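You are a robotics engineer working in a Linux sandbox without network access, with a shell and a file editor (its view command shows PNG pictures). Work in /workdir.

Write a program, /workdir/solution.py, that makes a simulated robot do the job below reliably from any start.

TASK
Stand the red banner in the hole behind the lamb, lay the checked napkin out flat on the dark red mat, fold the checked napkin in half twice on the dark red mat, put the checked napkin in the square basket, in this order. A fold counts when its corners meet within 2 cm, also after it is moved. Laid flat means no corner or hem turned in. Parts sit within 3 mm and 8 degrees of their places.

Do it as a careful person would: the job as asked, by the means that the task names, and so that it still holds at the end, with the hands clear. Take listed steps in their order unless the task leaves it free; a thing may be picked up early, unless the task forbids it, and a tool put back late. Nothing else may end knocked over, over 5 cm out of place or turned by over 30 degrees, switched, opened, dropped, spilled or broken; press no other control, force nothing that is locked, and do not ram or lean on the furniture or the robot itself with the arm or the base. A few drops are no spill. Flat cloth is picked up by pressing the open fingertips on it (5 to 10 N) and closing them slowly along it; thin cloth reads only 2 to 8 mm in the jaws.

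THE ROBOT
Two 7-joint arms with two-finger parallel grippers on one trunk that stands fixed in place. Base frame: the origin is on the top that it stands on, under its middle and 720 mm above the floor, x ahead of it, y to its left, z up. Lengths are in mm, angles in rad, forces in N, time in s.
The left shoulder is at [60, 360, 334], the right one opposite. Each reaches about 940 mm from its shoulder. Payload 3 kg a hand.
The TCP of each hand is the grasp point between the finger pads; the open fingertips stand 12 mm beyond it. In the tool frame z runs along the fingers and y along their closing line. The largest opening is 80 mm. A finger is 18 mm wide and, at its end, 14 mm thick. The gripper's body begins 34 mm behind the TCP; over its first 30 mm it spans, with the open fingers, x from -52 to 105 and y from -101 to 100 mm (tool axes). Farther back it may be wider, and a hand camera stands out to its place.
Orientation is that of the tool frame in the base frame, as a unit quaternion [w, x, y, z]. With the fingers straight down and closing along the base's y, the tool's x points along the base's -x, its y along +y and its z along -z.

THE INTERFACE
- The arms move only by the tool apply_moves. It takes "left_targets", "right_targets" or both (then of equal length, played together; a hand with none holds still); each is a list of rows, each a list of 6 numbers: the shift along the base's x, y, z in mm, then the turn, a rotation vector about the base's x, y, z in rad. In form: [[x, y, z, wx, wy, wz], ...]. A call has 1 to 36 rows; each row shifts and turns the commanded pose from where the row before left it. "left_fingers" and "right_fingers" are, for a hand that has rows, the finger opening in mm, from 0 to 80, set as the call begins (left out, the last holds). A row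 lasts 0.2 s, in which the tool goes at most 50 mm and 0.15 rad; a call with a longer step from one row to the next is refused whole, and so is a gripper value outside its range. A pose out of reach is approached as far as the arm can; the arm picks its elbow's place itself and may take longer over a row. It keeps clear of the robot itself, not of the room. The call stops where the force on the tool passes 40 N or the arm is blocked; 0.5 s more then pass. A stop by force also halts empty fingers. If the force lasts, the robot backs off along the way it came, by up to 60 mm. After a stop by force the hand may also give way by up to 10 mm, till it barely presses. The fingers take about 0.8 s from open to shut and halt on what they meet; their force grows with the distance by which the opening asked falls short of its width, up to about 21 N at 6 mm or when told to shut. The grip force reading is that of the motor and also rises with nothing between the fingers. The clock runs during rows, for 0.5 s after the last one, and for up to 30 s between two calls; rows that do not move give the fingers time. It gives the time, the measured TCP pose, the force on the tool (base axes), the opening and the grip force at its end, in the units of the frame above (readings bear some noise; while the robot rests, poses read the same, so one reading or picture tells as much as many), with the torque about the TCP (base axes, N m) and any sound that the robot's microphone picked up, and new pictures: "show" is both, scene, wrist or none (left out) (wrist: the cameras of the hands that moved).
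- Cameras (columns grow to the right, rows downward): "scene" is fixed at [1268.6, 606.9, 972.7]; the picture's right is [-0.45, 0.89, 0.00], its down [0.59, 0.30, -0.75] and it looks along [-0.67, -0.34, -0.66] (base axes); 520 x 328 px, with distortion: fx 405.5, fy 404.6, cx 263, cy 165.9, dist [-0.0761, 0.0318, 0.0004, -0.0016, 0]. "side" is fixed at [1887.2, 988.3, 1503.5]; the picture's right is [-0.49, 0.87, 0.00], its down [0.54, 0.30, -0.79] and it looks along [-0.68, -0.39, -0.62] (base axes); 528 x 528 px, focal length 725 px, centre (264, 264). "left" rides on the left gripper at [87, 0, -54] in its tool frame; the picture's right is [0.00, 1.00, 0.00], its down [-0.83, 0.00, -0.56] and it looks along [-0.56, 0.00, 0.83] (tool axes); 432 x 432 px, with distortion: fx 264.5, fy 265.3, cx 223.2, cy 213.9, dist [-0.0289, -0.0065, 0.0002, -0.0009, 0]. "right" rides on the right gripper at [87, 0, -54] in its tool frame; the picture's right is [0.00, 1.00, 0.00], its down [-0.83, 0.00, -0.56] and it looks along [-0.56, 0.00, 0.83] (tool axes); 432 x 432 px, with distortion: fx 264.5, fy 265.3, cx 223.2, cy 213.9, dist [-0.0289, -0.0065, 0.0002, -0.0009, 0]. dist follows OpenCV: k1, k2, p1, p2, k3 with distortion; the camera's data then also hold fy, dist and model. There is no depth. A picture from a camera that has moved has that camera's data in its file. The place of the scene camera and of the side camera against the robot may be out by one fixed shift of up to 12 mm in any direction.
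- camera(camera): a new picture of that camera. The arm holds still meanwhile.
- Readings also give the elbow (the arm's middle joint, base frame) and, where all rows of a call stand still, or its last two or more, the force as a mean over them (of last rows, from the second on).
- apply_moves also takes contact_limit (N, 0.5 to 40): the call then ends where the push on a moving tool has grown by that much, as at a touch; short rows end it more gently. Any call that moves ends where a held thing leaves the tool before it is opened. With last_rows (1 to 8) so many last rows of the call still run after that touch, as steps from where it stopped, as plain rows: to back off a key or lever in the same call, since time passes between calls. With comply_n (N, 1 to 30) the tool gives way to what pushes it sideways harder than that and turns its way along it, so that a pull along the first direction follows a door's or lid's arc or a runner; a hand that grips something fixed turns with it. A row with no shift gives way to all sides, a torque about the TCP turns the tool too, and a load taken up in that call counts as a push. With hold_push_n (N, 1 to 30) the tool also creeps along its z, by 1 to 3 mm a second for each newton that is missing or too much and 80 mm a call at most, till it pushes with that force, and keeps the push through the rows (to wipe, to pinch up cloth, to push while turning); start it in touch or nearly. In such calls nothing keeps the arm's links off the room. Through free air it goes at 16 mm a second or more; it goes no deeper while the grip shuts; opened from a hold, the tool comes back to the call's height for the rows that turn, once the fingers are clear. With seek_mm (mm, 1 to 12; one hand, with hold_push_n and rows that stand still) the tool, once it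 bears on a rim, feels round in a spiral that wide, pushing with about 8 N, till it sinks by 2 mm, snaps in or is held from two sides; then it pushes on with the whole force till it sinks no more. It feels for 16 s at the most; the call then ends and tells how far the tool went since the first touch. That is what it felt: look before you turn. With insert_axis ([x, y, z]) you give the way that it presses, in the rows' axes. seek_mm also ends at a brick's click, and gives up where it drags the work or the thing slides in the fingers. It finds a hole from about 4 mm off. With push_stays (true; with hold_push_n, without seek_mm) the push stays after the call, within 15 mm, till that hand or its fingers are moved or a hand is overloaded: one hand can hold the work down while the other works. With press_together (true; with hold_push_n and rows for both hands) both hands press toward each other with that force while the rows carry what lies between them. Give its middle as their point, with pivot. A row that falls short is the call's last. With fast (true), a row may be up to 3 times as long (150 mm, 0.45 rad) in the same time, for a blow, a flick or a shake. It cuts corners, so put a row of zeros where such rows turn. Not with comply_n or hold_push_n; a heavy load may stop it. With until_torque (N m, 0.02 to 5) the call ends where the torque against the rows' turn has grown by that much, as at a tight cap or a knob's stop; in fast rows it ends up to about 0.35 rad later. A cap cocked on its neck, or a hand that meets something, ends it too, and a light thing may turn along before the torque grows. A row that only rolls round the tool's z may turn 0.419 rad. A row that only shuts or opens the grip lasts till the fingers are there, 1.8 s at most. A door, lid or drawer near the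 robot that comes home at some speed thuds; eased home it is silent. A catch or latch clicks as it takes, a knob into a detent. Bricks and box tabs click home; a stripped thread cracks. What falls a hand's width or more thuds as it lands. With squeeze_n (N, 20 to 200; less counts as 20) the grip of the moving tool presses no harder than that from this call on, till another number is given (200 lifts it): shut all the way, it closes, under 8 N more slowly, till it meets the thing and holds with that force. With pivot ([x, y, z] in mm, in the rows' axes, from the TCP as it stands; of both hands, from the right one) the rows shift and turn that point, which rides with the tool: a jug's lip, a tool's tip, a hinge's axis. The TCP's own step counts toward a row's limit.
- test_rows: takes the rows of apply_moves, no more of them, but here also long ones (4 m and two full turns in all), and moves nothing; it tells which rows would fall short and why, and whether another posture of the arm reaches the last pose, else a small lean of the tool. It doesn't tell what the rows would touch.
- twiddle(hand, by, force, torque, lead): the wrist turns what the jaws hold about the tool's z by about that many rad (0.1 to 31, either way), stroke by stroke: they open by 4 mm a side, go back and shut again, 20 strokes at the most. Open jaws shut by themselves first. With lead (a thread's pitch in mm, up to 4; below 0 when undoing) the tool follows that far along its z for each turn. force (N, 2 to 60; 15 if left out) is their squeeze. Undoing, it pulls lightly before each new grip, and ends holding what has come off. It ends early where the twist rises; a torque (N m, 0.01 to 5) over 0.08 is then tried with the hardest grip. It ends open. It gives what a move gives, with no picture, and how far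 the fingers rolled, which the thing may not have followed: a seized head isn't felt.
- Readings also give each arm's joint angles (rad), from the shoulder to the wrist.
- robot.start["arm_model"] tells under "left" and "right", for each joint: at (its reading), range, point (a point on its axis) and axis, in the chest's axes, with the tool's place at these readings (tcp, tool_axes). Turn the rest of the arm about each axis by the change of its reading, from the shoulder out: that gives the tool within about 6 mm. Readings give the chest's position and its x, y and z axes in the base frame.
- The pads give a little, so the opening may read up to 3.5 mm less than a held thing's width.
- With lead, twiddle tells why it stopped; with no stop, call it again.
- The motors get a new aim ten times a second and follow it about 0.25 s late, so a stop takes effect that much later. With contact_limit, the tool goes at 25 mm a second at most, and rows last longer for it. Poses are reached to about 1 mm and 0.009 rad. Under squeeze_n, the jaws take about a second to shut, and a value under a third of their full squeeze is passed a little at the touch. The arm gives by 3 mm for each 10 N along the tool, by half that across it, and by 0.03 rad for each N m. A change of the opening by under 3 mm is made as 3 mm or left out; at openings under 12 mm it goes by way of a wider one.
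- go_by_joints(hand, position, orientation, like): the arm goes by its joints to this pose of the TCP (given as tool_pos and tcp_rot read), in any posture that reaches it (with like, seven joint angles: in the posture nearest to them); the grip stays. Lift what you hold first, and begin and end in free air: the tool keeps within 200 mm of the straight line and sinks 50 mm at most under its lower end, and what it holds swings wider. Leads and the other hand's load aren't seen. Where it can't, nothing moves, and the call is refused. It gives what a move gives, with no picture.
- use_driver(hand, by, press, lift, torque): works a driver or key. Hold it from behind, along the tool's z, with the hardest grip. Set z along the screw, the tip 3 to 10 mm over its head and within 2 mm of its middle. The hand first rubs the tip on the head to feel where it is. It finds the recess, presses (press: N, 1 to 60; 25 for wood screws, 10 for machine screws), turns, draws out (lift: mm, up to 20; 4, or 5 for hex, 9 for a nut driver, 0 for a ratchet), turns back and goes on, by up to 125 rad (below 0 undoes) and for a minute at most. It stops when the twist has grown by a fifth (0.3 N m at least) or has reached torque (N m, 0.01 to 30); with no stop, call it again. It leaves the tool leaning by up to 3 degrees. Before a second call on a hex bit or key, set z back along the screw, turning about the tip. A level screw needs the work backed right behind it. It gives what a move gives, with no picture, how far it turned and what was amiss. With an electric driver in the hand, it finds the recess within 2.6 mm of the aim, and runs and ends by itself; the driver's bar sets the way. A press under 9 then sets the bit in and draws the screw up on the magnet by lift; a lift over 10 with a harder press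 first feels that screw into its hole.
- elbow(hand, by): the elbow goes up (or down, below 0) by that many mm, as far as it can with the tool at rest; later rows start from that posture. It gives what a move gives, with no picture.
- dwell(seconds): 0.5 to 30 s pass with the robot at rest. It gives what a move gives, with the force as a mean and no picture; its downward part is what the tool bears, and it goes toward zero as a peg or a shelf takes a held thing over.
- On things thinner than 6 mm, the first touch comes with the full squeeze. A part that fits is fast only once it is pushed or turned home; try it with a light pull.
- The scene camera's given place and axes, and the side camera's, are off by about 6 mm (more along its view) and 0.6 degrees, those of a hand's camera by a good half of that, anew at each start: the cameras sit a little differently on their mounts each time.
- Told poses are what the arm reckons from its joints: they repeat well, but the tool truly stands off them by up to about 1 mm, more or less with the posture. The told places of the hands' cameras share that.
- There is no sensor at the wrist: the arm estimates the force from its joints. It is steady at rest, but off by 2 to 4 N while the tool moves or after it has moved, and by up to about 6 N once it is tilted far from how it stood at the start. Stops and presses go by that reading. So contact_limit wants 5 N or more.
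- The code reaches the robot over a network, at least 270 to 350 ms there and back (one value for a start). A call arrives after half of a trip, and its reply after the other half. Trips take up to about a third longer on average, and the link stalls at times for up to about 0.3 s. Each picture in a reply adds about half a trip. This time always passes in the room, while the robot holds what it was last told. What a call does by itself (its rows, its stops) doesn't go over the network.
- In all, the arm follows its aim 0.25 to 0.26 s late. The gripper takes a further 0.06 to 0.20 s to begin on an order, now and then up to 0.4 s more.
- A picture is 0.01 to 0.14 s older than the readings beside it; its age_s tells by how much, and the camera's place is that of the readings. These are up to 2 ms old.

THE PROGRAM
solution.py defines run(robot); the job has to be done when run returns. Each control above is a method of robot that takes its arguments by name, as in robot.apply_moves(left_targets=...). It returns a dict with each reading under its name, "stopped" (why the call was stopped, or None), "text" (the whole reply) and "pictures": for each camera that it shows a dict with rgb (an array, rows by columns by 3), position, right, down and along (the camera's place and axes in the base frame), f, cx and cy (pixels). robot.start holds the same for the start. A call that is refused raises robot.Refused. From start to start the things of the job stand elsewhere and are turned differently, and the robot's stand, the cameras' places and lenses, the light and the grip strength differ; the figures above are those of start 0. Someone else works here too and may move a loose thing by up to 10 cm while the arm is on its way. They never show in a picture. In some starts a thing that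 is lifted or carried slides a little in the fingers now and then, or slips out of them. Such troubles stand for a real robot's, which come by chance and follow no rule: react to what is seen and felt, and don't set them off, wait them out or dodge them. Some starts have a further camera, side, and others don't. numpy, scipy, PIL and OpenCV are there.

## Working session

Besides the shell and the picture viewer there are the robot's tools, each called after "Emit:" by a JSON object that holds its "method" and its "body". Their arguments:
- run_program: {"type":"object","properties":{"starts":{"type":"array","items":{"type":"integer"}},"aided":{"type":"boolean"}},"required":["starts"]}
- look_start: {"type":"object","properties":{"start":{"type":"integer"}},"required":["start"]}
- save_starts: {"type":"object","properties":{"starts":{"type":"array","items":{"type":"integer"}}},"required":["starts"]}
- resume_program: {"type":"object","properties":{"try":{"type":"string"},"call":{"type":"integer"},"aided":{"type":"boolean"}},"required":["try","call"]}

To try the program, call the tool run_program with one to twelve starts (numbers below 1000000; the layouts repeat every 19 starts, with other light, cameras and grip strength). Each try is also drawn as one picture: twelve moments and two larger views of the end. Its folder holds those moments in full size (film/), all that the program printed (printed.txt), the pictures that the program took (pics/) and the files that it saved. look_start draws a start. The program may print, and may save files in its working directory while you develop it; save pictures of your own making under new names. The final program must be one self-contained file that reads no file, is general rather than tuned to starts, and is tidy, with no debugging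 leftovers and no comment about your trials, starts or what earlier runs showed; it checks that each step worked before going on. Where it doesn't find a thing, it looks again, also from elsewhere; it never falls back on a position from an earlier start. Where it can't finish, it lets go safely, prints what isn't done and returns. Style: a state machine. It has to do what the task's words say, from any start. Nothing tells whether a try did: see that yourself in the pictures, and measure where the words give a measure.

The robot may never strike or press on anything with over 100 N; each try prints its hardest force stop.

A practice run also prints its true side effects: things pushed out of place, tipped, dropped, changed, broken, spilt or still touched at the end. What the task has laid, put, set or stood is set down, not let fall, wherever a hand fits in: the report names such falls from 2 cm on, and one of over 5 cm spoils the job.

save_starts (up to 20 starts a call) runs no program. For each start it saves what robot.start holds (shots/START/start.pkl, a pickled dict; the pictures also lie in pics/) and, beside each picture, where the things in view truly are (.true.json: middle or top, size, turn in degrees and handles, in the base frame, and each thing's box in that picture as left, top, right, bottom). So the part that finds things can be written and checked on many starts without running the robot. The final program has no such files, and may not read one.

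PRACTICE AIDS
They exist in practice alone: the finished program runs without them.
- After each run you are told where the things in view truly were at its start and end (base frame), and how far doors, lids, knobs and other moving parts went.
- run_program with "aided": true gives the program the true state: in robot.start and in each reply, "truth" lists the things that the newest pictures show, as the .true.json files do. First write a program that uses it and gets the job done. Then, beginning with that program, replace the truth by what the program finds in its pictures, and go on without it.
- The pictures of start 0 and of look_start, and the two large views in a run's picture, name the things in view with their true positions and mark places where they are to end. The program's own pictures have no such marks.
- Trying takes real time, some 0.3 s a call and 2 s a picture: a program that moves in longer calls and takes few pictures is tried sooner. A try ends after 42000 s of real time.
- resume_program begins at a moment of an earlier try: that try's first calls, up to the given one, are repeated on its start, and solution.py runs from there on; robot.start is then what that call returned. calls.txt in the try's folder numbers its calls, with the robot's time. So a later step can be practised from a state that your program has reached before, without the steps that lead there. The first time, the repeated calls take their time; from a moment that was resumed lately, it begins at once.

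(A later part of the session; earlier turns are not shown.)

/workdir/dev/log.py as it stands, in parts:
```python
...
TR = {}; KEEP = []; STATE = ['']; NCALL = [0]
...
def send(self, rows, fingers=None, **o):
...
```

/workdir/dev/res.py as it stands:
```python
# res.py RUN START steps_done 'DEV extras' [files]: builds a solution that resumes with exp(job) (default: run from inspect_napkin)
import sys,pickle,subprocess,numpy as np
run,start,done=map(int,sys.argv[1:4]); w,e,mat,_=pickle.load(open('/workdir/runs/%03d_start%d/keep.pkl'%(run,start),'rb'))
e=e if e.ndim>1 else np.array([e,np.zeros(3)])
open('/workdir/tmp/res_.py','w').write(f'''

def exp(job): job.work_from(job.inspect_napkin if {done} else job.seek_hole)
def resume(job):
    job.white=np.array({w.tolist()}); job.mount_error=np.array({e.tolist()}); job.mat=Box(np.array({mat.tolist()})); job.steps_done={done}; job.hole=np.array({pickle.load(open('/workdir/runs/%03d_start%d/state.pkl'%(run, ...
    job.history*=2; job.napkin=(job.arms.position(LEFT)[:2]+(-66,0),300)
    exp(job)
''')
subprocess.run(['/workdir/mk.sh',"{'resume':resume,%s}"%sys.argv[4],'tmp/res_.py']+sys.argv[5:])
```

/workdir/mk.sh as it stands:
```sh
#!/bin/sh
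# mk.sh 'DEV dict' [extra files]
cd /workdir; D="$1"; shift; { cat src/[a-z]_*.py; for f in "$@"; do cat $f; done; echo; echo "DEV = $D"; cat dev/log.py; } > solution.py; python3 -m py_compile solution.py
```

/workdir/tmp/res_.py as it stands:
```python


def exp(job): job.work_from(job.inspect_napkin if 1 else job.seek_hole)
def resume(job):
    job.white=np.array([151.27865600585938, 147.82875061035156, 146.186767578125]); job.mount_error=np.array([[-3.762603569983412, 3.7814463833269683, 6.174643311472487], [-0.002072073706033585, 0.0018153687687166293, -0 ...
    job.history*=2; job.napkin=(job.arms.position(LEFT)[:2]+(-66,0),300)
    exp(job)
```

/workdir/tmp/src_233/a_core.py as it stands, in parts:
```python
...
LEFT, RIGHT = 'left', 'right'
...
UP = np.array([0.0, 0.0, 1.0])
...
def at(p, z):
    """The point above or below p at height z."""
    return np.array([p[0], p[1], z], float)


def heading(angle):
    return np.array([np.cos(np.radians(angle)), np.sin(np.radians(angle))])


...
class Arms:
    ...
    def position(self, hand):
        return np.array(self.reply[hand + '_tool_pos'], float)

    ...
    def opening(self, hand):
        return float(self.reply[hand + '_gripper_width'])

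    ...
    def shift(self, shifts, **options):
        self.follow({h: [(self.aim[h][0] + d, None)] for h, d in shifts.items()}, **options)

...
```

Emit:
{"method": "run_program", "body": {"starts": [447,448,449,450,451,452,453,457,458,461,462,465], "aided": true}}

```text
start 447: the program ran to its end; ended at 509 s after 161 calls; force stops 0; side effects: none; picture: runs/233_start447/film.png
truly, at the start (base frame, mm): plaster lamb middle [241.0, 214.0, 40.0], turned 162.0 degrees; easter banner middle [447.0, 212.0, 73.0], turned -98.0 degrees; checked napkin middle [599.0, 322.0, 11.0], its own corners [[504.0, 440.0, 1.0], [507.0, 224.0, 1.0], [690.0, 192.0, 1.0], [683.0, 427.0, 1.0]], 48% lying open; dark red mat top [405.0, -152.0, 4.0], turned -91.0 degrees; square basket top [361.0, 413.0, 5.0], turned -90.0 degrees; square basket middle [361.0, 413.0, 15.0], turned -90.0 degrees; white egg middle [546.0, 742.0, 71.0], turned 0.0 degrees; dark red mat middle [405.0, -152.0, 2.0], turned -91.0 degrees; banner block middle [451.0, 239.0, 12.0], turned -98.0 degrees; white egg middle [494.0, 794.0, 71.0], turned 0.0 degrees; dye bowl middle [290.0, 750.0, 80.0], turned 0.0 degrees
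truly, at the end (base frame, mm): plaster lamb middle [242.0, 214.0, 40.0], turned 162.0 degrees; easter banner middle [308.0, 186.0, 71.0], turned -34.0 degrees; checked napkin middle [345.0, 404.0, 13.0], its own corners [[274.0, 338.0, 16.0], [283.0, 333.0, 9.0], [281.0, 337.0, 12.0], [282.0, 337.0, 10.0]], 25% lying open; dark red mat top [405.0, -152.0, 4.0], turned -91.0 degrees; square basket top [357.0, 413.0, 5.0], turned -90.0 degrees; small t-shirt middle [369.0, -584.0, 52.0], its own corners (two of the hem, then the upper outer ends) [[479.0, -559.0, 55.0], [476.0, -634.0, 49.0], [397.0, -651.0, 51.0], [400.0, -521.0, 52.0]], the middle of its top edge [480.0, -582.0, 51.0], 29% lying open; banner block middle [451.0, 238.0, 12.0], turned -98.0 degrees; folded t-shirt middle [376.0, -582.0, 31.0], turned -89.0 degrees; folded t-shirt middle [387.0, -589.0, 10.0], turned -91.0 degrees; square basket middle [357.0, 413.0, 15.0], turned -90.0 degrees
The job is done.
seek plan [0.48] fetc [0.77] spre [1.00] tidy [1.00] fold [0.53/7,10] fold [0.27/32(-8,-15,0)(-20,-25,2)(-14,-21,3)] nip_ [0.26/11 g16] nip_ [0.26/12 g8] brin lay_ Ur [0.25/13 g3] [0.25/13] retu [0.25/12(-1,-8,-6)(-1,-7,-4)(-5,-9,-7)] t=508 real 938

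start 448: the program ran to its end; ended at 504 s after 163 calls; force stops 0; side effects: none; picture: runs/233_start448/film.png
truly, at the start (base frame, mm): plaster lamb middle [214.0, 226.0, 40.0], turned 154.0 degrees; easter banner middle [355.0, 222.0, 73.0], turned -94.0 degrees; checked napkin middle [599.0, 322.0, 11.0], its own corners [[504.0, 440.0, 1.0], [507.0, 224.0, 1.0], [690.0, 192.0, 1.0], [683.0, 427.0, 1.0]], 48% lying open; dark red mat top [414.0, -150.0, 4.0], turned -90.0 degrees; square basket top [361.0, 413.0, 5.0], turned -90.0 degrees; square basket middle [361.0, 413.0, 15.0], turned -90.0 degrees; banner block middle [357.0, 249.0, 12.0], turned -94.0 degrees; white egg middle [546.0, 742.0, 71.0], turned 0.0 degrees; dark red mat middle [414.0, -150.0, 2.0], turned -90.0 degrees; dye bowl middle [290.0, 750.0, 80.0], turned 0.0 degrees; white egg middle [494.0, 794.0, 71.0], turned 0.0 degrees
truly, at the end (base frame, mm): plaster lamb middle [214.0, 226.0, 40.0], turned 154.0 degrees; easter banner middle [275.0, 188.0, 71.0], turned -42.0 degrees; checked napkin middle [357.0, 406.0, 13.0], its own corners [[283.0, 347.0, 8.0], [285.0, 347.0, 11.0], [292.0, 340.0, 18.0], [295.0, 341.0, 7.0]], 24% lying open; dark red mat top [414.0, -150.0, 4.0], turned -90.0 degrees; square basket top [360.0, 412.0, 5.0], turned -90.0 degrees; small t-shirt middle [369.0, -584.0, 52.0], its own corners (two of the hem, then the upper outer ends) [[479.0, -559.0, 55.0], [476.0, -634.0, 49.0], [397.0, -651.0, 51.0], [400.0, -521.0, 52.0]], the middle of its top edge [480.0, -582.0, 51.0], 29% lying open; folded t-shirt middle [376.0, -582.0, 31.0], turned -89.0 degrees; folded t-shirt middle [387.0, -589.0, 10.0], turned -91.0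 degrees; banner block middle [358.0, 249.0, 12.0], turned -95.0 degrees; square basket middle [360.0, 412.0, 15.0], turned -90.0 degrees
The job is done.
seek plan Ul [0.48] fetc [0.75] spre [0.98] smoo [1.00] tidy [1.00] fold [0.53/5,12] fold [0.26/22(-8,-21,0)(-11,-12,2)(-4,-9,3)] nip_ [0.26/11 g5] brin lay_ Ur [0.25/16 g7] [0.25/16] retu [0.24/15(-6,-12,-1)(-7,-9,10)(0,-2,3)] t=504 real 914

start 449: the program ran to its end; ended at 503 s after 160 calls; force stops 0; side effects: none; picture: runs/233_start449/film.png
truly, at the start (base frame, mm): plaster lamb middle [257.0, 237.0, 40.0], turned 166.0 degrees; easter banner middle [459.0, 201.0, 73.0], turned -88.0 degrees; checked napkin middle [599.0, 322.0, 11.0], its own corners [[504.0, 440.0, 1.0], [507.0, 224.0, 1.0], [690.0, 192.0, 1.0], [683.0, 427.0, 1.0]], 48% lying open; dark red mat top [417.0, -155.0, 4.0], turned -90.0 degrees; square basket top [361.0, 413.0, 5.0], turned -90.0 degrees; square basket middle [361.0, 413.0, 15.0], turned -90.0 degrees; white egg middle [546.0, 742.0, 71.0], turned 0.0 degrees; dye bowl middle [290.0, 750.0, 80.0], turned 0.0 degrees; white egg middle [494.0, 794.0, 71.0], turned 0.0 degrees; boiled egg tray middle [520.0, 820.0, 50.0], turned 90.0 degrees; dark red mat middle [417.0, -155.0, 2.0], turned -90.0 degrees; banner block middle [457.0, 228.0, 12.0], turned -87.0 degrees; white egg middle [546.0, 846.0, 71.0], turned 0.0 degrees; white egg middle [494.0, 898.0, 71.0], turned 0.0 degrees
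truly, at the end (base frame, mm): plaster lamb middle [257.0, 238.0, 40.0], turned 166.0 degrees; easter banner middle [323.0, 212.0, 71.0], turned -34.0 degrees; checked napkin middle [359.0, 412.0, 13.0], its own corners [[291.0, 346.0, 6.0], [295.0, 339.0, 16.0], [294.0, 341.0, 13.0], [295.0, 339.0, 6.0]], 25% lying open; dark red mat top [417.0, -155.0, 4.0], turned -90.0 degrees; square basket top [361.0, 414.0, 5.0], turned -90.0 degrees; small t-shirt middle [369.0, -584.0, 52.0], its own corners (two of the hem, then the upper outer ends) [[479.0, -559.0, 55.0], [476.0, -634.0, 49.0], [397.0, -651.0, 51.0], [400.0, -521.0, 52.0]], the middle of its top edge [480.0, -582.0, 51.0], 29% lying open; folded t-shirt middle [376.0, -582.0, 31.0], turned -89.0 degrees; banner block middle [457.0, 228.0, 12.0], turned -88.0 degrees; folded t-shirt middle [387.0, -589.0, 10.0], turned -91.0 degrees; square basket middle [361.0, 414.0, 15.0], turned -90.0 degrees
return_basket: stopped in row 29 (left hand): the held thing left the tool
The job is done.
seek plan [0.48] fetc [0.76] spre [0.99] tidy [1.00] fold [0.52/7,8] fold [0.26/17(-11,-8,0)(-13,-11,2)(-8,-15,5)] nip_ [0.26/14 g8] brin lay_ Ur [0.25/13 g6] [0.25/13] retu [0.25/12(-3,-7,0)(-1,-4,7)(-2,-6,10)] retu [0.25/13(-7,-4,0)(-5,-3,7)(-7,-4,10)] t=503 real 931

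start 450: the program ran to its end; ended at 549 s after 180 calls; force stops 0; side effects: none; picture: runs/233_start450/film.png
truly, at the start (base frame, mm): plaster lamb middle [285.0, 226.0, 40.0], turned -171.0 degrees; easter banner middle [445.0, 206.0, 73.0], turned -69.0 degrees; checked napkin middle [599.0, 322.0, 11.0], its own corners [[504.0, 440.0, 1.0], [507.0, 224.0, 1.0], [690.0, 192.0, 1.0], [683.0, 427.0, 1.0]], 48% lying open; dark red mat top [447.0, -157.0, 4.0], turned -90.0 degrees; square basket top [361.0, 413.0, 5.0], turned -90.0 degrees; dark red mat middle [447.0, -157.0, 2.0], turned -90.0 degrees; square basket middle [361.0, 413.0, 15.0], turned -90.0 degrees; white egg middle [546.0, 742.0, 71.0], turned 0.0 degrees; banner block middle [435.0, 232.0, 12.0], turned -69.0 degrees; white egg middle [494.0, 794.0, 71.0], turned 0.0 degrees; dye bowl middle [290.0, 750.0, 80.0], turned 0.0 degrees
truly, at the end (base frame, mm): plaster lamb middle [285.0, 226.0, 40.0], turned -171.0 degrees; easter banner middle [355.0, 223.0, 71.0], turned -21.0 degrees; checked napkin middle [349.0, 401.0, 13.0], its own corners [[280.0, 332.0, 15.0], [291.0, 324.0, 8.0], [290.0, 326.0, 6.0], [290.0, 328.0, 6.0]], 25% lying open; dark red mat top [447.0, -157.0, 4.0], turned -90.0 degrees; square basket top [358.0, 412.0, 5.0], turned -90.0 degrees; small t-shirt middle [369.0, -584.0, 52.0], its own corners (two of the hem, then the upper outer ends) [[479.0, -559.0, 55.0], [476.0, -634.0, 49.0], [397.0, -651.0, 51.0], [400.0, -521.0, 52.0]], the middle of its top edge [480.0, -582.0, 51.0], 29% lying open; folded t-shirt middle [376.0, -582.0, 31.0], turned -89.0 degrees; banner block middle [435.0, 232.0, 12.0], turned -69.0 degrees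; folded t-shirt middle [387.0, -589.0, 10.0], turned -91.0 degrees; square basket middle [358.0, 412.0, 15.0], turned -90.0 degrees; dark red mat middle [447.0, -157.0, 2.0], turned -90.0 degrees
return_basket: stopped in row 8 (left hand): the held thing left the tool
return_basket: stopped in row 7 (left hand): the held thing left the tool
return_basket: stopped in row 21 (left hand): the held thing left the tool
The job is done.
seek plan [0.48] fetc [0.74] spre Ur [1.00] tidy [1.00] fold [0.53/3,7] fold [0.27/25(-8,-11,0)(-16,-19,1)(-10,-21,4)] nip_ [0.26/14 g6] brin lay_ [0.24/17 g4] [0.24/17] retu [0.25/17(-4,-9,-10)(-4,-8,-9)(-8,-11,-10)] retu [0.25/15(-3,-8,-9)(-5,-8,-8)(-8,-11,-8)] retu [0.25/15(4,-9,-8)(2,-11,-8)(2,-13,-6)] retu [0.25/15(-4,-10,-9)(-6,-10,-9)(-8,-11,-7)] t=549 real 1006

start 451: the program ran to its end; ended at 489 s after 154 calls; force stops 0; side effects: none; picture: runs/233_start451/film.png
truly, at the start (base frame, mm): plaster lamb middle [251.0, 217.0, 40.0], turned -159.0 degrees; easter banner middle [406.0, 202.0, 73.0], turned -100.0 degrees; checked napkin middle [599.0, 322.0, 11.0], its own corners [[504.0, 440.0, 1.0], [507.0, 224.0, 1.0], [690.0, 192.0, 1.0], [683.0, 427.0, 1.0]], 48% lying open; dark red mat top [420.0, -154.0, 4.0], turned -91.0 degrees; square basket top [361.0, 413.0, 5.0], turned -90.0 degrees; dark red mat middle [420.0, -154.0, 2.0], turned -91.0 degrees; banner block middle [411.0, 229.0, 12.0], turned -100.0 degrees; square basket middle [361.0, 413.0, 15.0], turned -90.0 degrees; white egg middle [546.0, 742.0, 71.0], turned 0.0 degrees; dye bowl middle [290.0, 750.0, 80.0], turned 0.0 degrees; white egg middle [494.0, 794.0, 71.0], turned 0.0 degrees
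truly, at the end (base frame, mm): plaster lamb middle [251.0, 217.0, 40.0], turned -159.0 degrees; easter banner middle [315.0, 218.0, 71.0], turned -34.0 degrees; checked napkin middle [355.0, 409.0, 14.0], its own corners [[291.0, 341.0, 12.0], [296.0, 337.0, 13.0], [287.0, 335.0, 11.0], [304.0, 338.0, 6.0]], 23% lying open; dark red mat top [420.0, -154.0, 4.0], turned -91.0 degrees; square basket top [361.0, 411.0, 5.0], turned -90.0 degrees; small t-shirt middle [369.0, -584.0, 52.0], its own corners (two of the hem, then the upper outer ends) [[479.0, -559.0, 55.0], [476.0, -634.0, 49.0], [397.0, -651.0, 51.0], [400.0, -521.0, 52.0]], the middle of its top edge [480.0, -582.0, 51.0], 29% lying open; folded t-shirt middle [376.0, -582.0, 31.0], turned -89.0 degrees; banner block middle [410.0, 229.0, 12.0], turned -99.0 degrees; folded t-shirt middle [387.0, -589.0, 10.0], turned -91.0 degrees; square basket middle [361.0, 411.0, 15.0], turned -90.0 degrees
The job is done.
seek plan [0.48] fetc [0.74] spre [0.99] tidy [0.99] fold [0.52/6,11] fold Ur [0.26/20(-6,-19,0)(-9,-11,1)(-3,-17,3)] nip_ [0.25/15 g7] brin lay_ [0.23/17 g2] [0.23/17] retu [0.23/18(-3,-13,-6)(-6,4,-1)(-4,-5,1)] t=489 real 913

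start 452: the program ran to its end; ended at 522 s after 164 calls; force stops 1, the hardest at 40 N; side effects: none; picture: runs/233_start452/film.png
truly, at the start (base frame, mm): plaster lamb middle [286.0, 211.0, 40.0], turned -159.0 degrees; easter banner middle [460.0, 209.0, 73.0], turned -105.0 degrees; checked napkin middle [599.0, 322.0, 11.0], its own corners [[504.0, 440.0, 1.0], [507.0, 224.0, 1.0], [690.0, 192.0, 1.0], [683.0, 427.0, 1.0]], 48% lying open; dark red mat top [432.0, -155.0, 4.0], turned -90.0 degrees; square basket top [361.0, 413.0, 5.0], turned -90.0 degrees; square basket middle [361.0, 413.0, 15.0], turned -90.0 degrees; dark red mat middle [432.0, -155.0, 2.0], turned -90.0 degrees; banner block middle [467.0, 235.0, 12.0], turned -105.0 degrees
truly, at the end (base frame, mm): plaster lamb middle [286.0, 211.0, 40.0], turned -159.0 degrees; easter banner middle [352.0, 215.0, 71.0], turned -25.0 degrees; checked napkin middle [349.0, 426.0, 17.0], its own corners [[256.0, 427.0, 6.0], [289.0, 343.0, 8.0], [291.0, 332.0, 6.0], [328.0, 368.0, 6.0]], 29% lying open; dark red mat top [432.0, -155.0, 4.0], turned -90.0 degrees; square basket top [360.0, 411.0, 5.0], turned -90.0 degrees; small t-shirt middle [369.0, -584.0, 52.0], its own corners (two of the hem, then the upper outer ends) [[479.0, -559.0, 55.0], [476.0, -634.0, 49.0], [397.0, -651.0, 51.0], [400.0, -521.0, 52.0]], the middle of its top edge [480.0, -582.0, 51.0], 29% lying open; banner block middle [467.0, 235.0, 12.0], turned -105.0 degrees; folded t-shirt middle [376.0, -582.0, 31.0], turned -89.0 degrees; folded t-shirt middle [387.0, -589.0, 10.0], turned -91.0 degrees; square basket middle [360.0, 411.0, 15.0], turned -90.0 degrees
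bring_basket: stopped in row 15 (left hand): the held thing left the tool
The job is done.
seek plan [0.48] fetc [0.77] spre [1.00] tidy [1.00] fold [0.52/6,9] fold Ur [0.27/20(-8,-13,0)(-18,-9,2)(-11,-13,5)] nip_ [0.27/9 g1] brin [0.27/9 g1] brin lay_ [0.29/13,45 g2] [0.29/13,45] retu [0.29/11,46(-59,-72,0)(-95,-35,0)(-84,-33,2)] t=522 real 951

start 453: the program ran to its end; ended at 494 s after 158 calls; force stops 0; side effects: none; picture: runs/233_start453/film.png
truly, at the start (base frame, mm): plaster lamb middle [229.0, 228.0, 40.0], turned -163.0 degrees; easter banner middle [341.0, 224.0, 73.0], turned -95.0 degrees; checked napkin middle [599.0, 322.0, 11.0], its own corners [[504.0, 440.0, 1.0], [507.0, 224.0, 1.0], [690.0, 192.0, 1.0], [683.0, 427.0, 1.0]], 48% lying open; dark red mat top [404.0, -149.0, 4.0], turned -91.0 degrees; square basket top [361.0, 413.0, 5.0], turned -90.0 degrees; square basket middle [361.0, 413.0, 15.0], turned -90.0 degrees; dark red mat middle [404.0, -149.0, 2.0], turned -91.0 degrees; dye bowl middle [290.0, 750.0, 80.0], turned 0.0 degrees; white egg middle [546.0, 742.0, 71.0], turned 0.0 degrees; banner block middle [343.0, 251.0, 12.0], turned -95.0 degrees; white egg middle [494.0, 794.0, 71.0], turned 0.0 degrees; boiled egg tray middle [520.0, 820.0, 50.0], turned 90.0 degrees
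truly, at the end (base frame, mm): plaster lamb middle [228.0, 228.0, 40.0], turned -163.0 degrees; easter banner middle [293.0, 226.0, 71.0], turned -36.0 degrees; checked napkin middle [356.0, 403.0, 13.0], its own corners [[287.0, 342.0, 6.0], [291.0, 334.0, 14.0], [290.0, 337.0, 13.0], [286.0, 336.0, 8.0]], 24% lying open; dark red mat top [404.0, -149.0, 4.0], turned -91.0 degrees; square basket top [360.0, 411.0, 5.0], turned -90.0 degrees; small t-shirt middle [369.0, -584.0, 52.0], its own corners (two of the hem, then the upper outer ends) [[479.0, -559.0, 55.0], [476.0, -634.0, 49.0], [397.0, -651.0, 51.0], [400.0, -521.0, 52.0]], the middle of its top edge [480.0, -582.0, 51.0], 29% lying open; folded t-shirt middle [376.0, -582.0, 31.0], turned -89.0 degrees; folded t-shirt middle [387.0, -589.0, 10.0], turned -91.0 degrees; banner block middle [342.0, 251.0, 12.0], turned -94.0 degrees; square basket middle [360.0, 411.0, 15.0], turned -90.0 degrees
The job is done.
seek plan Ul [0.48] fetc [0.77] spre Ul [0.99] tidy [0.99] fold Ul [0.52/6,10] fold Ur [0.27/24(-11,-7,0)(-17,-17,3)(-14,-18,4)] nip_ [0.26/14 g7] brin lay_ [0.25/12 g8] [0.25/12] retu [0.24/12(-6,1,2)(-5,-3,7)(-8,-4,8)] t=493 real 913

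start 457: the program ran to its end; ended at 476 s after 153 calls; force stops 0; side effects: none; picture: runs/233_start457/film.png
truly, at the start (base frame, mm): plaster lamb middle [292.0, 217.0, 40.0], turned 162.0 degrees; easter banner middle [437.0, 200.0, 73.0], turned -83.0 degrees; checked napkin middle [599.0, 322.0, 11.0], its own corners [[504.0, 440.0, 1.0], [507.0, 224.0, 1.0], [690.0, 192.0, 1.0], [683.0, 427.0, 1.0]], 48% lying open; dark red mat top [414.0, -150.0, 4.0], turned -90.0 degrees; square basket top [361.0, 413.0, 5.0], turned -90.0 degrees; square basket middle [361.0, 413.0, 15.0], turned -90.0 degrees; white egg middle [546.0, 742.0, 71.0], turned 0.0 degrees; dye bowl middle [290.0, 750.0, 80.0], turned 0.0 degrees; white egg middle [494.0, 794.0, 71.0], turned 0.0 degrees; banner block middle [433.0, 227.0, 12.0], turned -83.0 degrees; dark red mat middle [414.0, -150.0, 2.0], turned -90.0 degrees
truly, at the end (base frame, mm): plaster lamb middle [291.0, 217.0, 40.0], turned 162.0 degrees; easter banner middle [358.0, 190.0, 71.0], turned -29.0 degrees; checked napkin middle [347.0, 414.0, 14.0], its own corners [[288.0, 344.0, 12.0], [280.0, 344.0, 16.0], [288.0, 343.0, 17.0], [290.0, 340.0, 6.0]], 25% lying open; dark red mat top [414.0, -150.0, 4.0], turned -90.0 degrees; square basket top [362.0, 411.0, 5.0], turned -90.0 degrees; small t-shirt middle [369.0, -584.0, 52.0], its own corners (two of the hem, then the upper outer ends) [[479.0, -559.0, 55.0], [476.0, -634.0, 49.0], [397.0, -651.0, 51.0], [400.0, -521.0, 52.0]], the middle of its top edge [480.0, -582.0, 51.0], 29% lying open; folded t-shirt middle [376.0, -582.0, 31.0], turned -89.0 degrees; banner block middle [434.0, 227.0, 12.0], turned -83.0 degrees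; folded t-shirt middle [387.0, -589.0, 10.0], turned -91.0 degrees; square basket middle [362.0, 411.0, 15.0], turned -90.0 degrees
The job is done.
seek plan [0.48] fetc [0.74] spre [1.00] tidy [1.00] fold [0.51/5,9] fold [0.28/24(-8,-8,0)(-13,-20,2)(-1,-13,4)] nip_ [0.28/12 g11] brin lay_ Ur [0.26/13 g7] [0.26/13] retu [0.25/15(-4,-2,-6)(-1,0,5)(0,8,4)] t=476 real 910

start 458: the program ran to its end; ended at 506 s after 158 calls; force stops 1, the hardest at 82 N; side effects: none; picture: runs/233_start458/film.png
truly, at the start (base frame, mm): plaster lamb middle [277.0, 204.0, 40.0], turned -178.0 degrees; easter banner middle [411.0, 214.0, 73.0], turned -78.0 degrees; checked napkin middle [599.0, 322.0, 11.0], its own corners [[504.0, 440.0, 1.0], [507.0, 224.0, 1.0], [690.0, 192.0, 1.0], [683.0, 427.0, 1.0]], 48% lying open; dark red mat top [414.0, -145.0, 4.0], turned -89.0 degrees; square basket top [361.0, 413.0, 5.0], turned -90.0 degrees; square basket middle [361.0, 413.0, 15.0], turned -90.0 degrees; banner block middle [406.0, 241.0, 12.0], turned -78.0 degrees; white egg middle [546.0, 742.0, 71.0], turned 0.0 degrees; white egg middle [494.0, 794.0, 71.0], turned 0.0 degrees; dark red mat middle [414.0, -145.0, 2.0], turned -89.0 degrees; dye bowl middle [290.0, 750.0, 80.0], turned 0.0 degrees; boiled egg tray middle [520.0, 820.0, 50.0], turned 90.0 degrees; white egg middle [546.0, 846.0, 71.0], turned 0.0 degrees
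truly, at the end (base frame, mm): plaster lamb middle [277.0, 204.0, 40.0], turned -178.0 degrees; easter banner middle [345.0, 192.0, 71.0], turned -30.0 degrees; checked napkin middle [346.0, 394.0, 14.0], its own corners [[273.0, 346.0, 6.0], [283.0, 334.0, 7.0], [283.0, 336.0, 8.0], [274.0, 337.0, 11.0]], 24% lying open; dark red mat top [414.0, -145.0, 4.0], turned -89.0 degrees; square basket top [359.0, 411.0, 5.0], turned -90.0 degrees; small t-shirt middle [369.0, -584.0, 52.0], its own corners (two of the hem, then the upper outer ends) [[479.0, -559.0, 55.0], [476.0, -634.0, 49.0], [397.0, -651.0, 51.0], [400.0, -521.0, 52.0]], the middle of its top edge [480.0, -582.0, 51.0], 29% lying open; folded t-shirt middle [376.0, -582.0, 31.0], turned -89.0 degrees; banner block middle [405.0, 240.0, 12.0], turned -78.0 degrees; folded t-shirt middle [387.0, -589.0, 10.0], turned -91.0 degrees; square basket middle [359.0, 411.0, 15.0], turned -90.0 degrees
tidy_top_corner: stopped in row 7 (right hand): the force on the tool passed its limit at 82 N (the readings are from after the stop)
The job is done.
seek plan [0.48] fetc [0.76] spre [1.00] tidy Ur [1.00] fold [0.52/5,9] fold [0.27/33(-10,-11,0)(-21,-26,0)(-16,-28,2)] nip_ [0.27/21 g22] nip_ [0.27/24 g26] brin lay_ [0.24/13 g12] [0.24/13] retu [0.24/16(-9,-1,5)(-10,-10,2)(-12,-10,1)] t=506 real 958

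start 461: the program ran to its end; ended at 502 s after 153 calls; force stops 0; side effects: none; picture: runs/233_start461/film.png
truly, at the start (base frame, mm): plaster lamb middle [269.0, 225.0, 40.0], turned 163.0 degrees; easter banner middle [439.0, 226.0, 73.0], turned -88.0 degrees; checked napkin middle [599.0, 322.0, 11.0], its own corners [[504.0, 440.0, 1.0], [507.0, 224.0, 1.0], [690.0, 192.0, 1.0], [683.0, 427.0, 1.0]], 48% lying open; dark red mat top [398.0, -149.0, 4.0], turned -90.0 degrees; square basket top [361.0, 413.0, 5.0], turned -90.0 degrees; square basket middle [361.0, 413.0, 15.0], turned -90.0 degrees; white egg middle [546.0, 742.0, 71.0], turned 0.0 degrees; banner block middle [438.0, 254.0, 12.0], turned -88.0 degrees; white egg middle [494.0, 794.0, 71.0], turned 0.0 degrees; dye bowl middle [290.0, 750.0, 80.0], turned 0.0 degrees; dark red mat middle [398.0, -149.0, 2.0], turned -90.0 degrees; boiled egg tray middle [520.0, 820.0, 50.0], turned 90.0 degrees; white egg middle [546.0, 846.0, 71.0], turned 0.0 degrees
truly, at the end (base frame, mm): plaster lamb middle [268.0, 225.0, 40.0], turned 163.0 degrees; easter banner middle [334.0, 197.0, 71.0], turned -35.0 degrees; checked napkin middle [359.0, 403.0, 16.0], its own corners [[289.0, 344.0, 14.0], [289.0, 351.0, 7.0], [293.0, 337.0, 16.0], [294.0, 339.0, 6.0]], 23% lying open; dark red mat top [398.0, -149.0, 4.0], turned -90.0 degrees; square basket top [363.0, 410.0, 5.0], turned -90.0 degrees; small t-shirt middle [369.0, -584.0, 52.0], its own corners (two of the hem, then the upper outer ends) [[479.0, -559.0, 55.0], [476.0, -634.0, 49.0], [397.0, -651.0, 51.0], [400.0, -521.0, 52.0]], the middle of its top edge [480.0, -582.0, 51.0], 29% lying open;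 banner block middle [437.0, 252.0, 12.0], turned -87.0 degrees; folded t-shirt middle [376.0, -582.0, 31.0], turned -89.0 degrees; folded t-shirt middle [387.0, -589.0, 10.0], turned -91.0 degrees; square basket middle [363.0, 410.0, 15.0], turned -90.0 degrees
The job is done.
seek plan [0.48] fetc [0.73] spre [1.00] tidy Ur [1.00] fold [0.52/5,8] fold [0.27/24(-11,-13,0)(-18,-16,1)(-12,-15,3)] nip_ [0.26/12 g10] brin lay_ [0.23/17 g5] [0.23/17] retu [0.23/17(-5,-5,-8)(-7,-4,2)(7,0,-7)] t=502 real 975

start 462: the program ran to its end; ended at 499 s after 159 calls; force stops 0; side effects: none; picture: runs/233_start462/film.png
truly, at the start (base frame, mm): plaster lamb middle [268.0, 437.0, 40.0], turned 177.0 degrees; easter banner middle [476.0, 413.0, 73.0], turned -57.0 degrees; checked napkin middle [599.0, 522.0, 11.0], its own corners [[504.0, 640.0, 1.0], [507.0, 424.0, 1.0], [690.0, 392.0, 1.0], [683.0, 627.0, 1.0]], 48% lying open; dark red mat top [394.0, 46.0, 4.0], turned -91.0 degrees; square basket top [361.0, 613.0, 5.0], turned -90.0 degrees; banner block middle [462.0, 436.0, 12.0], turned -57.0 degrees; square basket middle [361.0, 613.0, 15.0], turned -90.0 degrees; dark red mat middle [394.0, 46.0, 2.0], turned -91.0 degrees
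truly, at the end (base frame, mm): plaster lamb middle [268.0, 437.0, 40.0], turned 177.0 degrees; easter banner middle [340.0, 441.0, 71.0], turned 14.0 degrees; checked napkin middle [356.0, 606.0, 13.0], its own corners [[287.0, 545.0, 8.0], [284.0, 552.0, 6.0], [284.0, 539.0, 7.0], [289.0, 542.0, 6.0]], 24% lying open; dark red mat top [394.0, 46.0, 4.0], turned -91.0 degrees; square basket top [360.0, 614.0, 5.0], turned -90.0 degrees; small t-shirt middle [369.0, -385.0, 52.0], its own corners (two of the hem, then the upper outer ends) [[480.0, -363.0, 54.0], [476.0, -437.0, 49.0], [396.0, -452.0, 51.0], [401.0, -322.0, 52.0]], the middle of its top edge [481.0, -385.0, 48.0], 29% lying open; folded t-shirt middle [376.0, -382.0, 31.0], turned -90.0 degrees; folded t-shirt middle [387.0, -390.0, 10.0], turned -92.0 degrees; banner block middle [462.0, 435.0, 12.0], turned -57.0 degrees; dark red mat middle [394.0, 46.0, 2.0], turned -91.0 degrees
The job is done.
seek plan [0.48] fetc [0.76] spre [1.00] tidy [1.00] fold [0.52/3,9] fold Ul [0.27/19(-8,-11,0)(-18,-6,1)(-11,-12,2)] nip_ [0.26/9 g7] Ul brin lay_ Ur [0.25/13 g4] [0.25/13] retu [0.24/13(-3,-2,-2)(-6,3,-1)(7,3,-2)] t=499 real 1096

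start 465: the program ran to its end; ended at 502 s after 158 calls; force stops 0; side effects: none; picture: runs/233_start465/film.png
truly, at the start (base frame, mm): plaster lamb middle [278.0, 445.0, 40.0], turned 171.0 degrees; easter banner middle [438.0, 410.0, 73.0], turned -93.0 degrees; checked napkin middle [599.0, 522.0, 11.0], its own corners [[504.0, 640.0, 1.0], [507.0, 424.0, 1.0], [690.0, 392.0, 1.0], [683.0, 627.0, 1.0]], 48% lying open; dark red mat top [394.0, 48.0, 4.0], turned -92.0 degrees; square basket top [361.0, 613.0, 5.0], turned -90.0 degrees; dark red mat middle [394.0, 48.0, 2.0], turned -92.0 degrees; banner block middle [439.0, 437.0, 12.0], turned -93.0 degrees; square basket middle [361.0, 613.0, 15.0], turned -90.0 degrees
truly, at the end (base frame, mm): plaster lamb middle [278.0, 445.0, 40.0], turned 171.0 degrees; easter banner middle [348.0, 448.0, 71.0], turned 20.0 degrees; checked napkin middle [345.0, 612.0, 14.0], its own corners [[281.0, 547.0, 8.0], [281.0, 540.0, 16.0], [286.0, 547.0, 13.0], [284.0, 546.0, 10.0]], 24% lying open; dark red mat top [394.0, 48.0, 4.0], turned -92.0 degrees; square basket top [362.0, 614.0, 5.0], turned -90.0 degrees; small t-shirt middle [369.0, -384.0, 52.0], its own corners (two of the hem, then the upper outer ends) [[479.0, -362.0, 54.0], [476.0, -435.0, 49.0], [397.0, -451.0, 51.0], [400.0, -322.0, 52.0]], the middle of its top edge [481.0, -383.0, 48.0], 28% lying open; folded t-shirt middle [376.0, -382.0, 31.0], turned -89.0 degrees; folded t-shirt middle [387.0, -389.0, 10.0], turned -92.0 degrees; banner block middle [439.0, 436.0, 12.0], turned -93.0 degrees; dark red mat middle [394.0, 48.0, 2.0], turned -92.0 degrees
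The job is done.
seek plan [0.48] fetc [0.74] spre [1.00] tidy [1.00] fold [0.52/2,8] fold Ul [0.28/26(-6,-13,0)(-12,-23,3)(-7,-21,3)] nip_ Ul [0.26/7 g7] Ul brin lay_ Ur [0.25/12 g6] [0.25/12] retu [0.24/11(-1,-3,2)(0,-5,5)(-7,0,8)] t=502 real 1012
```

```bash
cd /workdir && awk '/== take_open_edge/{f=1} f' runs/233_start452/log.txt | cut -c1-260 | head -36; echo; awk '/== tidy_top/{f=1} f' runs/233_start458/log.txt | cut -c1-200 | head -12; for s in runs/233_*; do awk '/== tidy_top/{f=1} /== inspect/{f=0} f' $s/log.txt | grep -o "F\[[^]]*\]" | sed -n 6,12p | tr -d '\n'; awk '/== tidy_top/{f=1} /== inspect/{f=0} f' $s/log.txt | sed -n 7p | cut -c10-70; done
```

```text
== take_open_edge after call 126
  #127 t408 l [418.8, -131.3, 68.3] F[-1, 1, 0] w80.0 j-0.2 
  #128 t410 l [365.2, -124.6, 48.4] F[1, -1, 1] w48.9 j-0.2 
  #129 t412 l [365.0, -124.4, 17.1] F[0, 0, -1] w48.9 j-0.2 stopped in row 9 (left hand): the force on the tool passed its limit at 40 N (the readings are from after the stop); the commanded pose is now the measured one
  #130 t415 l [365.0, -124.5, 17.3] F[0, 0, -1] w2.5 j-0.2 
  #131 t416 l [365.1, -124.4, 20.5] F[0, 0, -1] w2.5 j-0.2 
  #132 t418 l [365.1, -124.3, 24.2] F[1, 0, -1] w2.3 j-0.3 
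  #133 t423 r [467.9, -253.1, 89.5] F[1, -2, 0] w79.8 j0.1 
  #134 t424 r [441.9, -223.0, 49.2] F[0, -1, 0] w55.9 j0.2 
  #135 t427 r [441.7, -222.8, 18.2] F[0, 0, -1] w55.9 j0.3 
  #136 t430 r [441.2, -221.9, 18.6] F[-2, 1, 0] w2.1 j0.3 
  #137 t431 r [441.0, -222.0, 22.6] F[-1, 2, -2] w2.1 j0.3 
  #138 t433 l [365.8, -126.0, 34.2] F[1, 0, -2] w2.3 j-0.4 | r [440.7, -221.3, 34.0] F[0, 0, -2] w2.1 j0.4 
  #139 t438 l [470.6, -33.7, 205.5] F[1, -2, -1] w2.3 j-0.6 | r [546.1, -129.6, 205.6] F[0, 0, 0] w2.1 j0.3 
  #140 t446 l [579.2, 68.1, 115.6] F[3, -4, -1] w2.3 j-0.3 | r [662.8, -26.6, 115.7] F[-2, 2, -1] w2.1 j0.3 
  #141 t451 l [526.6, 21.7, 27.0] F[2, -2, 1] w2.3 j-0.1 | r [609.3, -73.0, 26.5] F[-1, 2, 0] w2.1 j0.3 
  #142 t452 r [609.3, -74.1, 26.5] F[2, 0, 0] w23.9 j0.3 
  #143 t453 r [609.3, -73.8, 99.8] F[0, -1, -1] w23.9 j0.3 
  #144 t455 r [662.1, -134.4, 149.9] F[1, 0, 0] w23.9 j0.3 
  #145 t457 l [525.4, 22.2, 26.6] F[0, 0, 0] w2.3 j-0.4 
  #146 t459 l [525.2, 22.0, 26.6] F[0, 0, 0] w43.7 j-0.4 
  #147 t461 l [525.4, 22.5, 70.4] F[-1, -1, -3] w43.7 j-0.4 
== check_corners after call 147
  #148 t465 r [520.7, -482.3, 300.5] F[1, 0, 0] w23.9 j-0.0 
  #149 t468 l [679.4, 14.8, 211.9] F[-1, -1, -2] w79.6 j-0.5 
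      nap 558,105,10 518,26,12 509,17,10 561,13,10 top52 open0.29 d01,23,03,12,02,13=[89, 52, 92, 13, 101, 45]
  #150 t471 l [570.5, 11.8, 69.3] F[-1, 0, 0] w79.6 j-0.4 
   seen share 0.286 box [188. 173.] sides [(150, 8, 102, 7), (182, 26, 110, 3), (138, 8, 72, -1), (170, 3, 84, 2)] corners [[727.0, 29.0], [636.0, 147.0], [508.0, 18.0], [600.0, -85.0]]
== inspect_basket after call 150
  #151 t474 l [533.5, 69.7, 426.7] F[-1, 0, -1] w79.6 j-0.5 
  #152 t477 l [678.0, 37.3, 212.0] F[0, 1, 0] w79.6 j-0.5 
== check_basket after call 152
  #153 t480 l [534.0, 69.7, 426.4] F[-1, 0, -1] w79.6 j-0.5 
   seen share 0.287 box [188. 174.] sides [(150, 8, 103, 6), (181, 26, 113, 4), (138, 8, 71, -1), (168, 4, 83, 2)] corners [[726.0, 26.0], [636.0, 146.0], [508.0, 17.0], [600.0, -86.0]]
== return_basket after call 153
  #154 t486 l [684.1, -65.4, 70.6] F[0, -1, 1] w24.4 j-0.1 

== tidy_top_corner after call 49
  #50 t164 l [520.0, 299.6, 318.8] F[1, 0, 1] w79.9 j0.0 
  #51 t168 r [381.7, -4.1, 200.3] F[0, 1, -1] w39.6 j1.0 
  #52 t170 r [381.4, -4.6, 50.5] F[0, 1, -1] w39.6 j0.6 
  #53 t172 r [381.0, -5.8, 20.6] F[2, 1, 2] w39.6 j0.5 
  #54 t176 r [348.6, 26.1, 20.6] F[2, 1, -1] w39.6 j0.5 
  #55 t178 r [349.3, 26.2, 17.4] F[2, 0, 0] w39.6 j0.5 stopped in row 7 (right hand): the force on the tool passed its limit at 82 N (the readings are from after the stop); the commanded pose is now t
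  #56 t180 l [520.0, 299.4, 318.8] F[0, 0, 1] w29.9 j0.0 | r [349.4, 26.2, 17.6] F[2, 0, -1] w29.5 j0.5 
  #57 t181 r [349.4, 26.8, 90.7] F[0, 0, 0] w29.5 j0.7 
  #58 t182 l [520.0, 299.4, 318.7] F[0, 0, 1] w79.7 j0.0 | r [349.4, 27.1, 90.4] F[0, 1, 1] w79.9 j0.7 
  #59 t184 r [349.5, 26.4, 200.4] F[1, 0, -1] w79.9 j1.0 
  #60 t186 r [349.4, 26.7, 301.0] F[0, 2, 0] w79.9 j1.0 
F[0, -2, 4]F[0, 1, 3]F[0, 2, 3]F[-1, 0, 4]F[2, -2, 3]F[2, -3, 3]F[2, -2, 3]3 r [347.0, 25.7, 17.2] F[0, -2, 4] w40.3 j0.1 
F[-2, -2, 6]F[0, -1, 4]F[-2, -2, 7]F[0, -2, 4]F[0, -3, 4]F[1, -4, 5]F[2, -2, 7]0 r [374.5, 11.5, 17.4] F[-2, -2, 6] w39.6 j0.1 
F[0, -2, 8]F[-1, 2, 3]F[0, 1, 4]F[-2, -1, 8]F[2, -3, 6]F[1, -2, 7]F[2, -4, 6]2 r [353.5, 25.4, 17.5] F[0, -2, 8] w39.6 j0.1 
F[0, -2, 10]F[1, 1, 6]F[-1, 3, 5]F[-2, 3, 5]F[-1, 1, 6]F[0, 3, 4]F[2, 0, 6]4 r [349.1, 23.3, 17.4] F[0, -2, 10] w40.0 j0.3 
F[-1, -2, 9]F[-4, 2, 6]F[-2, 2, 6]F[-2, 2, 6]F[1, -3, 8]F[-2, -1, 6]F[2, -3, 6]2 r [355.7, 10.5, 17.3] F[-1, -2, 9] w40.2 j0.0 
F[-4, -4, 12]F[-1, 1, 3]F[-2, -1, 3]F[0, 0, 7]F[3, -2, 6]F[0, -2, 7]F[-1, 0, 5]0 r [350.2, 27.6, 17.4] F[-4, -4, 12] w39.9 j0.1 
F[0, -2, 8]F[0, 2, 4]F[-1, 1, 4]F[1, 2, 4]F[2, -2, 3]F[2, -1, 4]F[3, -2, 5]2 r [344.9, 25.7, 17.8] F[0, -2, 8] w40.1 j0.1 
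F[1, 0, 3]F[0, 2, 4]F[1, 2, 4]F[0, 2, 4]F[3, -1, 3]F[3, 0, 4]F[4, 0, 4]7 r [350.2, 23.1, 17.8] F[1, 0, 3] w39.5 j0.1 
F[2, 0, 0]F[0, 0, 1]F[2, 0, -1]F[0, 0, 0]F[0, 0, 1]F[0, 1, 1]F[1, 0, -1]8 r [349.3, 26.2, 17.4] F[2, 0, 0] w39.6 j0.5 stopped in row 
F[0, 0, 5]F[-2, 2, 9]F[-1, 2, 9]F[-2, 2, 12]F[3, -1, 9]F[3, -2, 7]F[3, -3, 10]1 r [348.0, 4.2, 17.2] F[0, 0, 5] w39.7 j-0.0 
F[0, -1, 6]F[-1, 1, 3]F[0, 0, 4]F[1, 0, 5]F[1, -2, 5]F[2, -2, 4]F[2, -1, 4]1 r [340.3, 62.6, 17.3] F[0, -1, 6] w39.4 j0.2 
F[-2, -2, 6]F[1, -2, 6]F[-2, 0, 4]F[-2, 0, 6]F[1, -2, 6]F[-2, -2, 5]F[1, -4, 5]8 r [341.8, 65.9, 17.5] F[-2, -2, 6] w39.4 j0.1 
```

View /workdir/runs/233_start452/film.png

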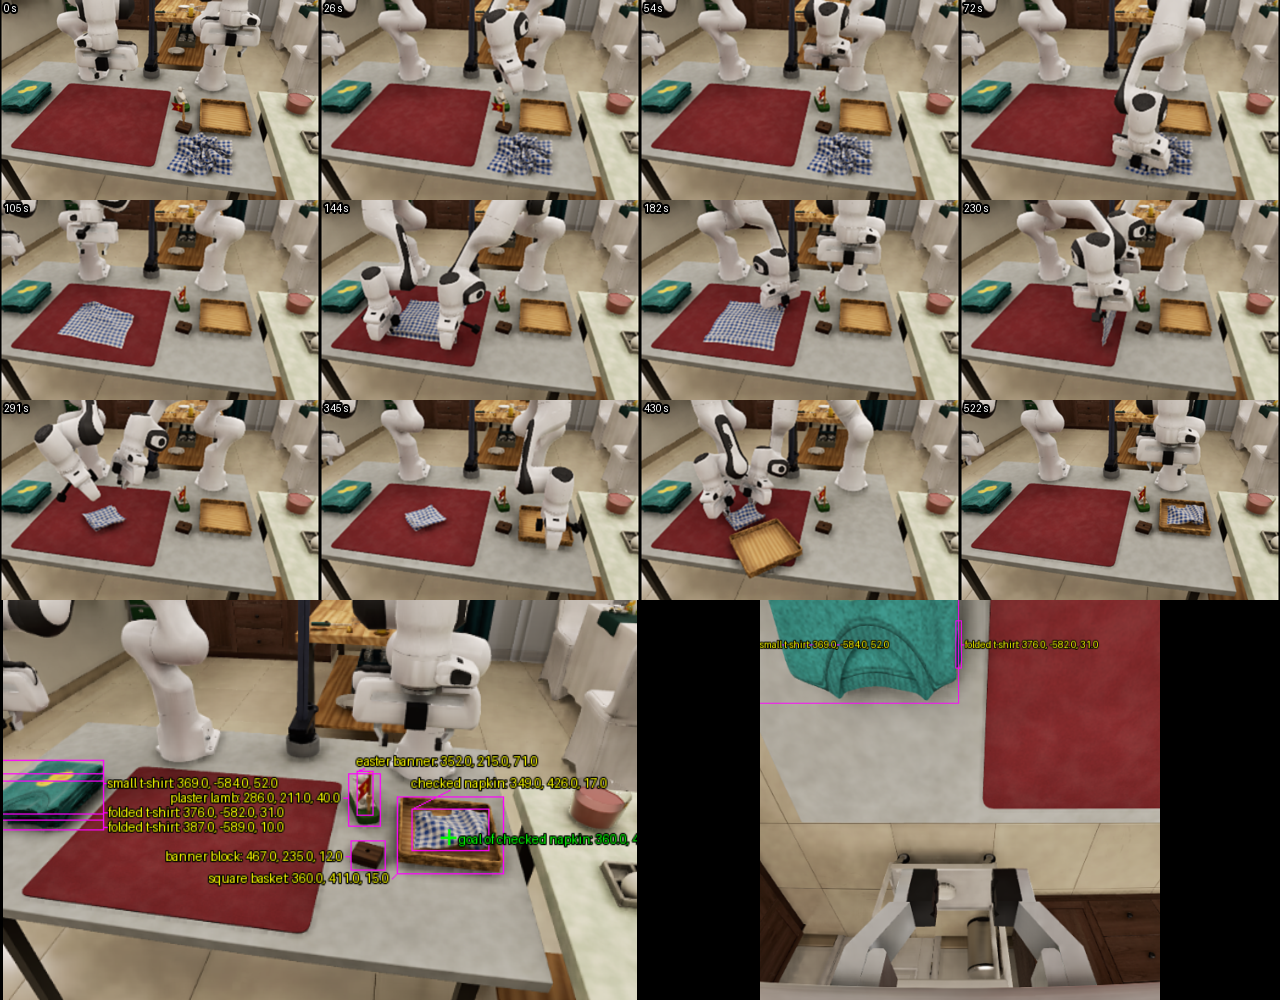

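```bash
cd /workdir && grep "nap Q" runs/233_start452/log.txt; cat > dev/x76.py <<'EOF'

def say(job, tag):
    job.arms.send({LEFT: [np.zeros(6)] * 1, RIGHT: [np.zeros(6)]}, show='both'); print(tag, job.arms.position(LEFT), job.arms.opening(LEFT), np.array(TR['checked napkin']['own_corners']).astype(int).tolist())
def exp(job):
    self = job; arms = job.arms; say(job, 'shut')
    arms.shift({LEFT: 4 * UP}, step=2); say(job, 'up4')
    arms.shift({LEFT: 16 * UP}, step=4); say(job, 'up20')
    arms.shift({LEFT: at(8 * heading(0), 20)}, step=4); say(job, 'up40')
EOF
python3 dev/res.py 233 452 4 "" dev/x76.py
```

```text
      nap Q20 c1=359,-131,10 top29 rel3,2,1 (-8,-13,0)(-18,-9,2)(-11,-13,5)
      nap Q9 c1=357,-124,12 top30 rel3,2,1 (1,-3,1)(-6,3,1)(1,4,7)
```

Emit:
{"method": "resume_program", "body": {"try": "233_start452", "call": 130, "aided": true}}

```text
start 452: the program ran to its end; ended at 426 s after 7 calls; force stops 1, the hardest at 40 N; side effects: napkin basket was pushed out of place; checked napkin is still touched; picture: runs/234_start452/film.png
truly, at the start (base frame, mm): plaster lamb middle [286.0, 211.0, 40.0], turned -159.0 degrees; easter banner middle [460.0, 209.0, 73.0], turned -105.0 degrees; checked napkin middle [599.0, 322.0, 11.0], its own corners [[504.0, 440.0, 1.0], [507.0, 224.0, 1.0], [690.0, 192.0, 1.0], [683.0, 427.0, 1.0]], 48% lying open; dark red mat top [432.0, -155.0, 4.0], turned -90.0 degrees; square basket top [361.0, 413.0, 5.0], turned -90.0 degrees; square basket middle [361.0, 413.0, 15.0], turned -90.0 degrees; dark red mat middle [432.0, -155.0, 2.0], turned -90.0 degrees; banner block middle [467.0, 235.0, 12.0], turned -105.0 degrees
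truly, at the end (base frame, mm): plaster lamb middle [286.0, 211.0, 40.0], turned -159.0 degrees; easter banner middle [352.0, 215.0, 71.0], turned -25.0 degrees; checked napkin middle [451.0, -127.0, 20.0], its own corners [[368.0, -124.0, 44.0], [372.0, -124.0, 49.0], [363.0, -124.0, 45.0], [371.0, -124.0, 45.0]], 24% lying open; dark red mat top [432.0, -155.0, 4.0], turned -90.0 degrees; square basket top [615.0, 16.0, 9.0], turned -139.0 degrees; dark red mat middle [432.0, -155.0, 2.0], turned -90.0 degrees; square basket middle [615.0, 16.0, 19.0], turned -139.0 degrees; small t-shirt middle [369.0, -584.0, 52.0], its own corners (two of the hem, then the upper outer ends) [[479.0, -559.0, 55.0], [476.0, -634.0, 49.0], [397.0, -651.0, 51.0], [400.0, -521.0, 52.0]], the middle of its top edge [480.0, -582.0, 51.0], 29% lying open; folded t-shirt middle [376.0, -582.0, 31.0], turned -89.0 degrees; folded t-shirt middle [387.0, -589.0, 10.0], turned -91.0 degrees; banner block middle [467.0, 235.0, 12.0], turned -105.0 degrees
shut [ 364.8 -124.5   17.2] 2.5 [[360, -124, 4], [364, -124, 10], [355, -124, 5], [363, -124, 5]]
up4 [ 365.4 -124.8   21. ] 2.5 [[360, -125, 8], [364, -124, 13], [355, -124, 9], [363, -124, 9]]
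up20 [ 364.9 -124.3   37.1] 2.5 [[360, -124, 24], [364, -124, 29], [355, -124, 25], [363, -124, 25]]
up40 [ 373.  -124.6   56.9] 2.5 [[368, -124, 44], [372, -124, 49], [363, -124, 45], [371, -124, 45]]
t=426 real 41
```

```bash
cd /workdir && ls runs/234_start452/pics/*.png; ls runs/233_start452/pics/*.png | tail -14
```

```text
runs/234_start452/pics/169_left.png
runs/234_start452/pics/169_right.png
runs/234_start452/pics/169_scene.png
runs/234_start452/pics/171_left.png
runs/234_start452/pics/171_right.png
runs/234_start452/pics/171_scene.png
runs/234_start452/pics/173_left.png
runs/234_start452/pics/173_right.png
runs/234_start452/pics/173_scene.png
runs/234_start452/pics/175_left.png
runs/234_start452/pics/175_right.png
runs/234_start452/pics/175_scene.png
runs/233_start452/pics/147_left.png
runs/233_start452/pics/148_left.png
runs/233_start452/pics/149_left.png
runs/233_start452/pics/150_left.png
runs/233_start452/pics/161_left.png
runs/233_start452/pics/162_left.png
runs/233_start452/pics/163_left.png
runs/233_start452/pics/188_left.png
runs/233_start452/pics/189_left.png
runs/233_start452/pics/190_left.png
runs/233_start452/pics/191_left.png
runs/233_start452/pics/192_left.png
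runs/233_start452/pics/203_left.png
runs/233_start452/pics/204_left.png
```

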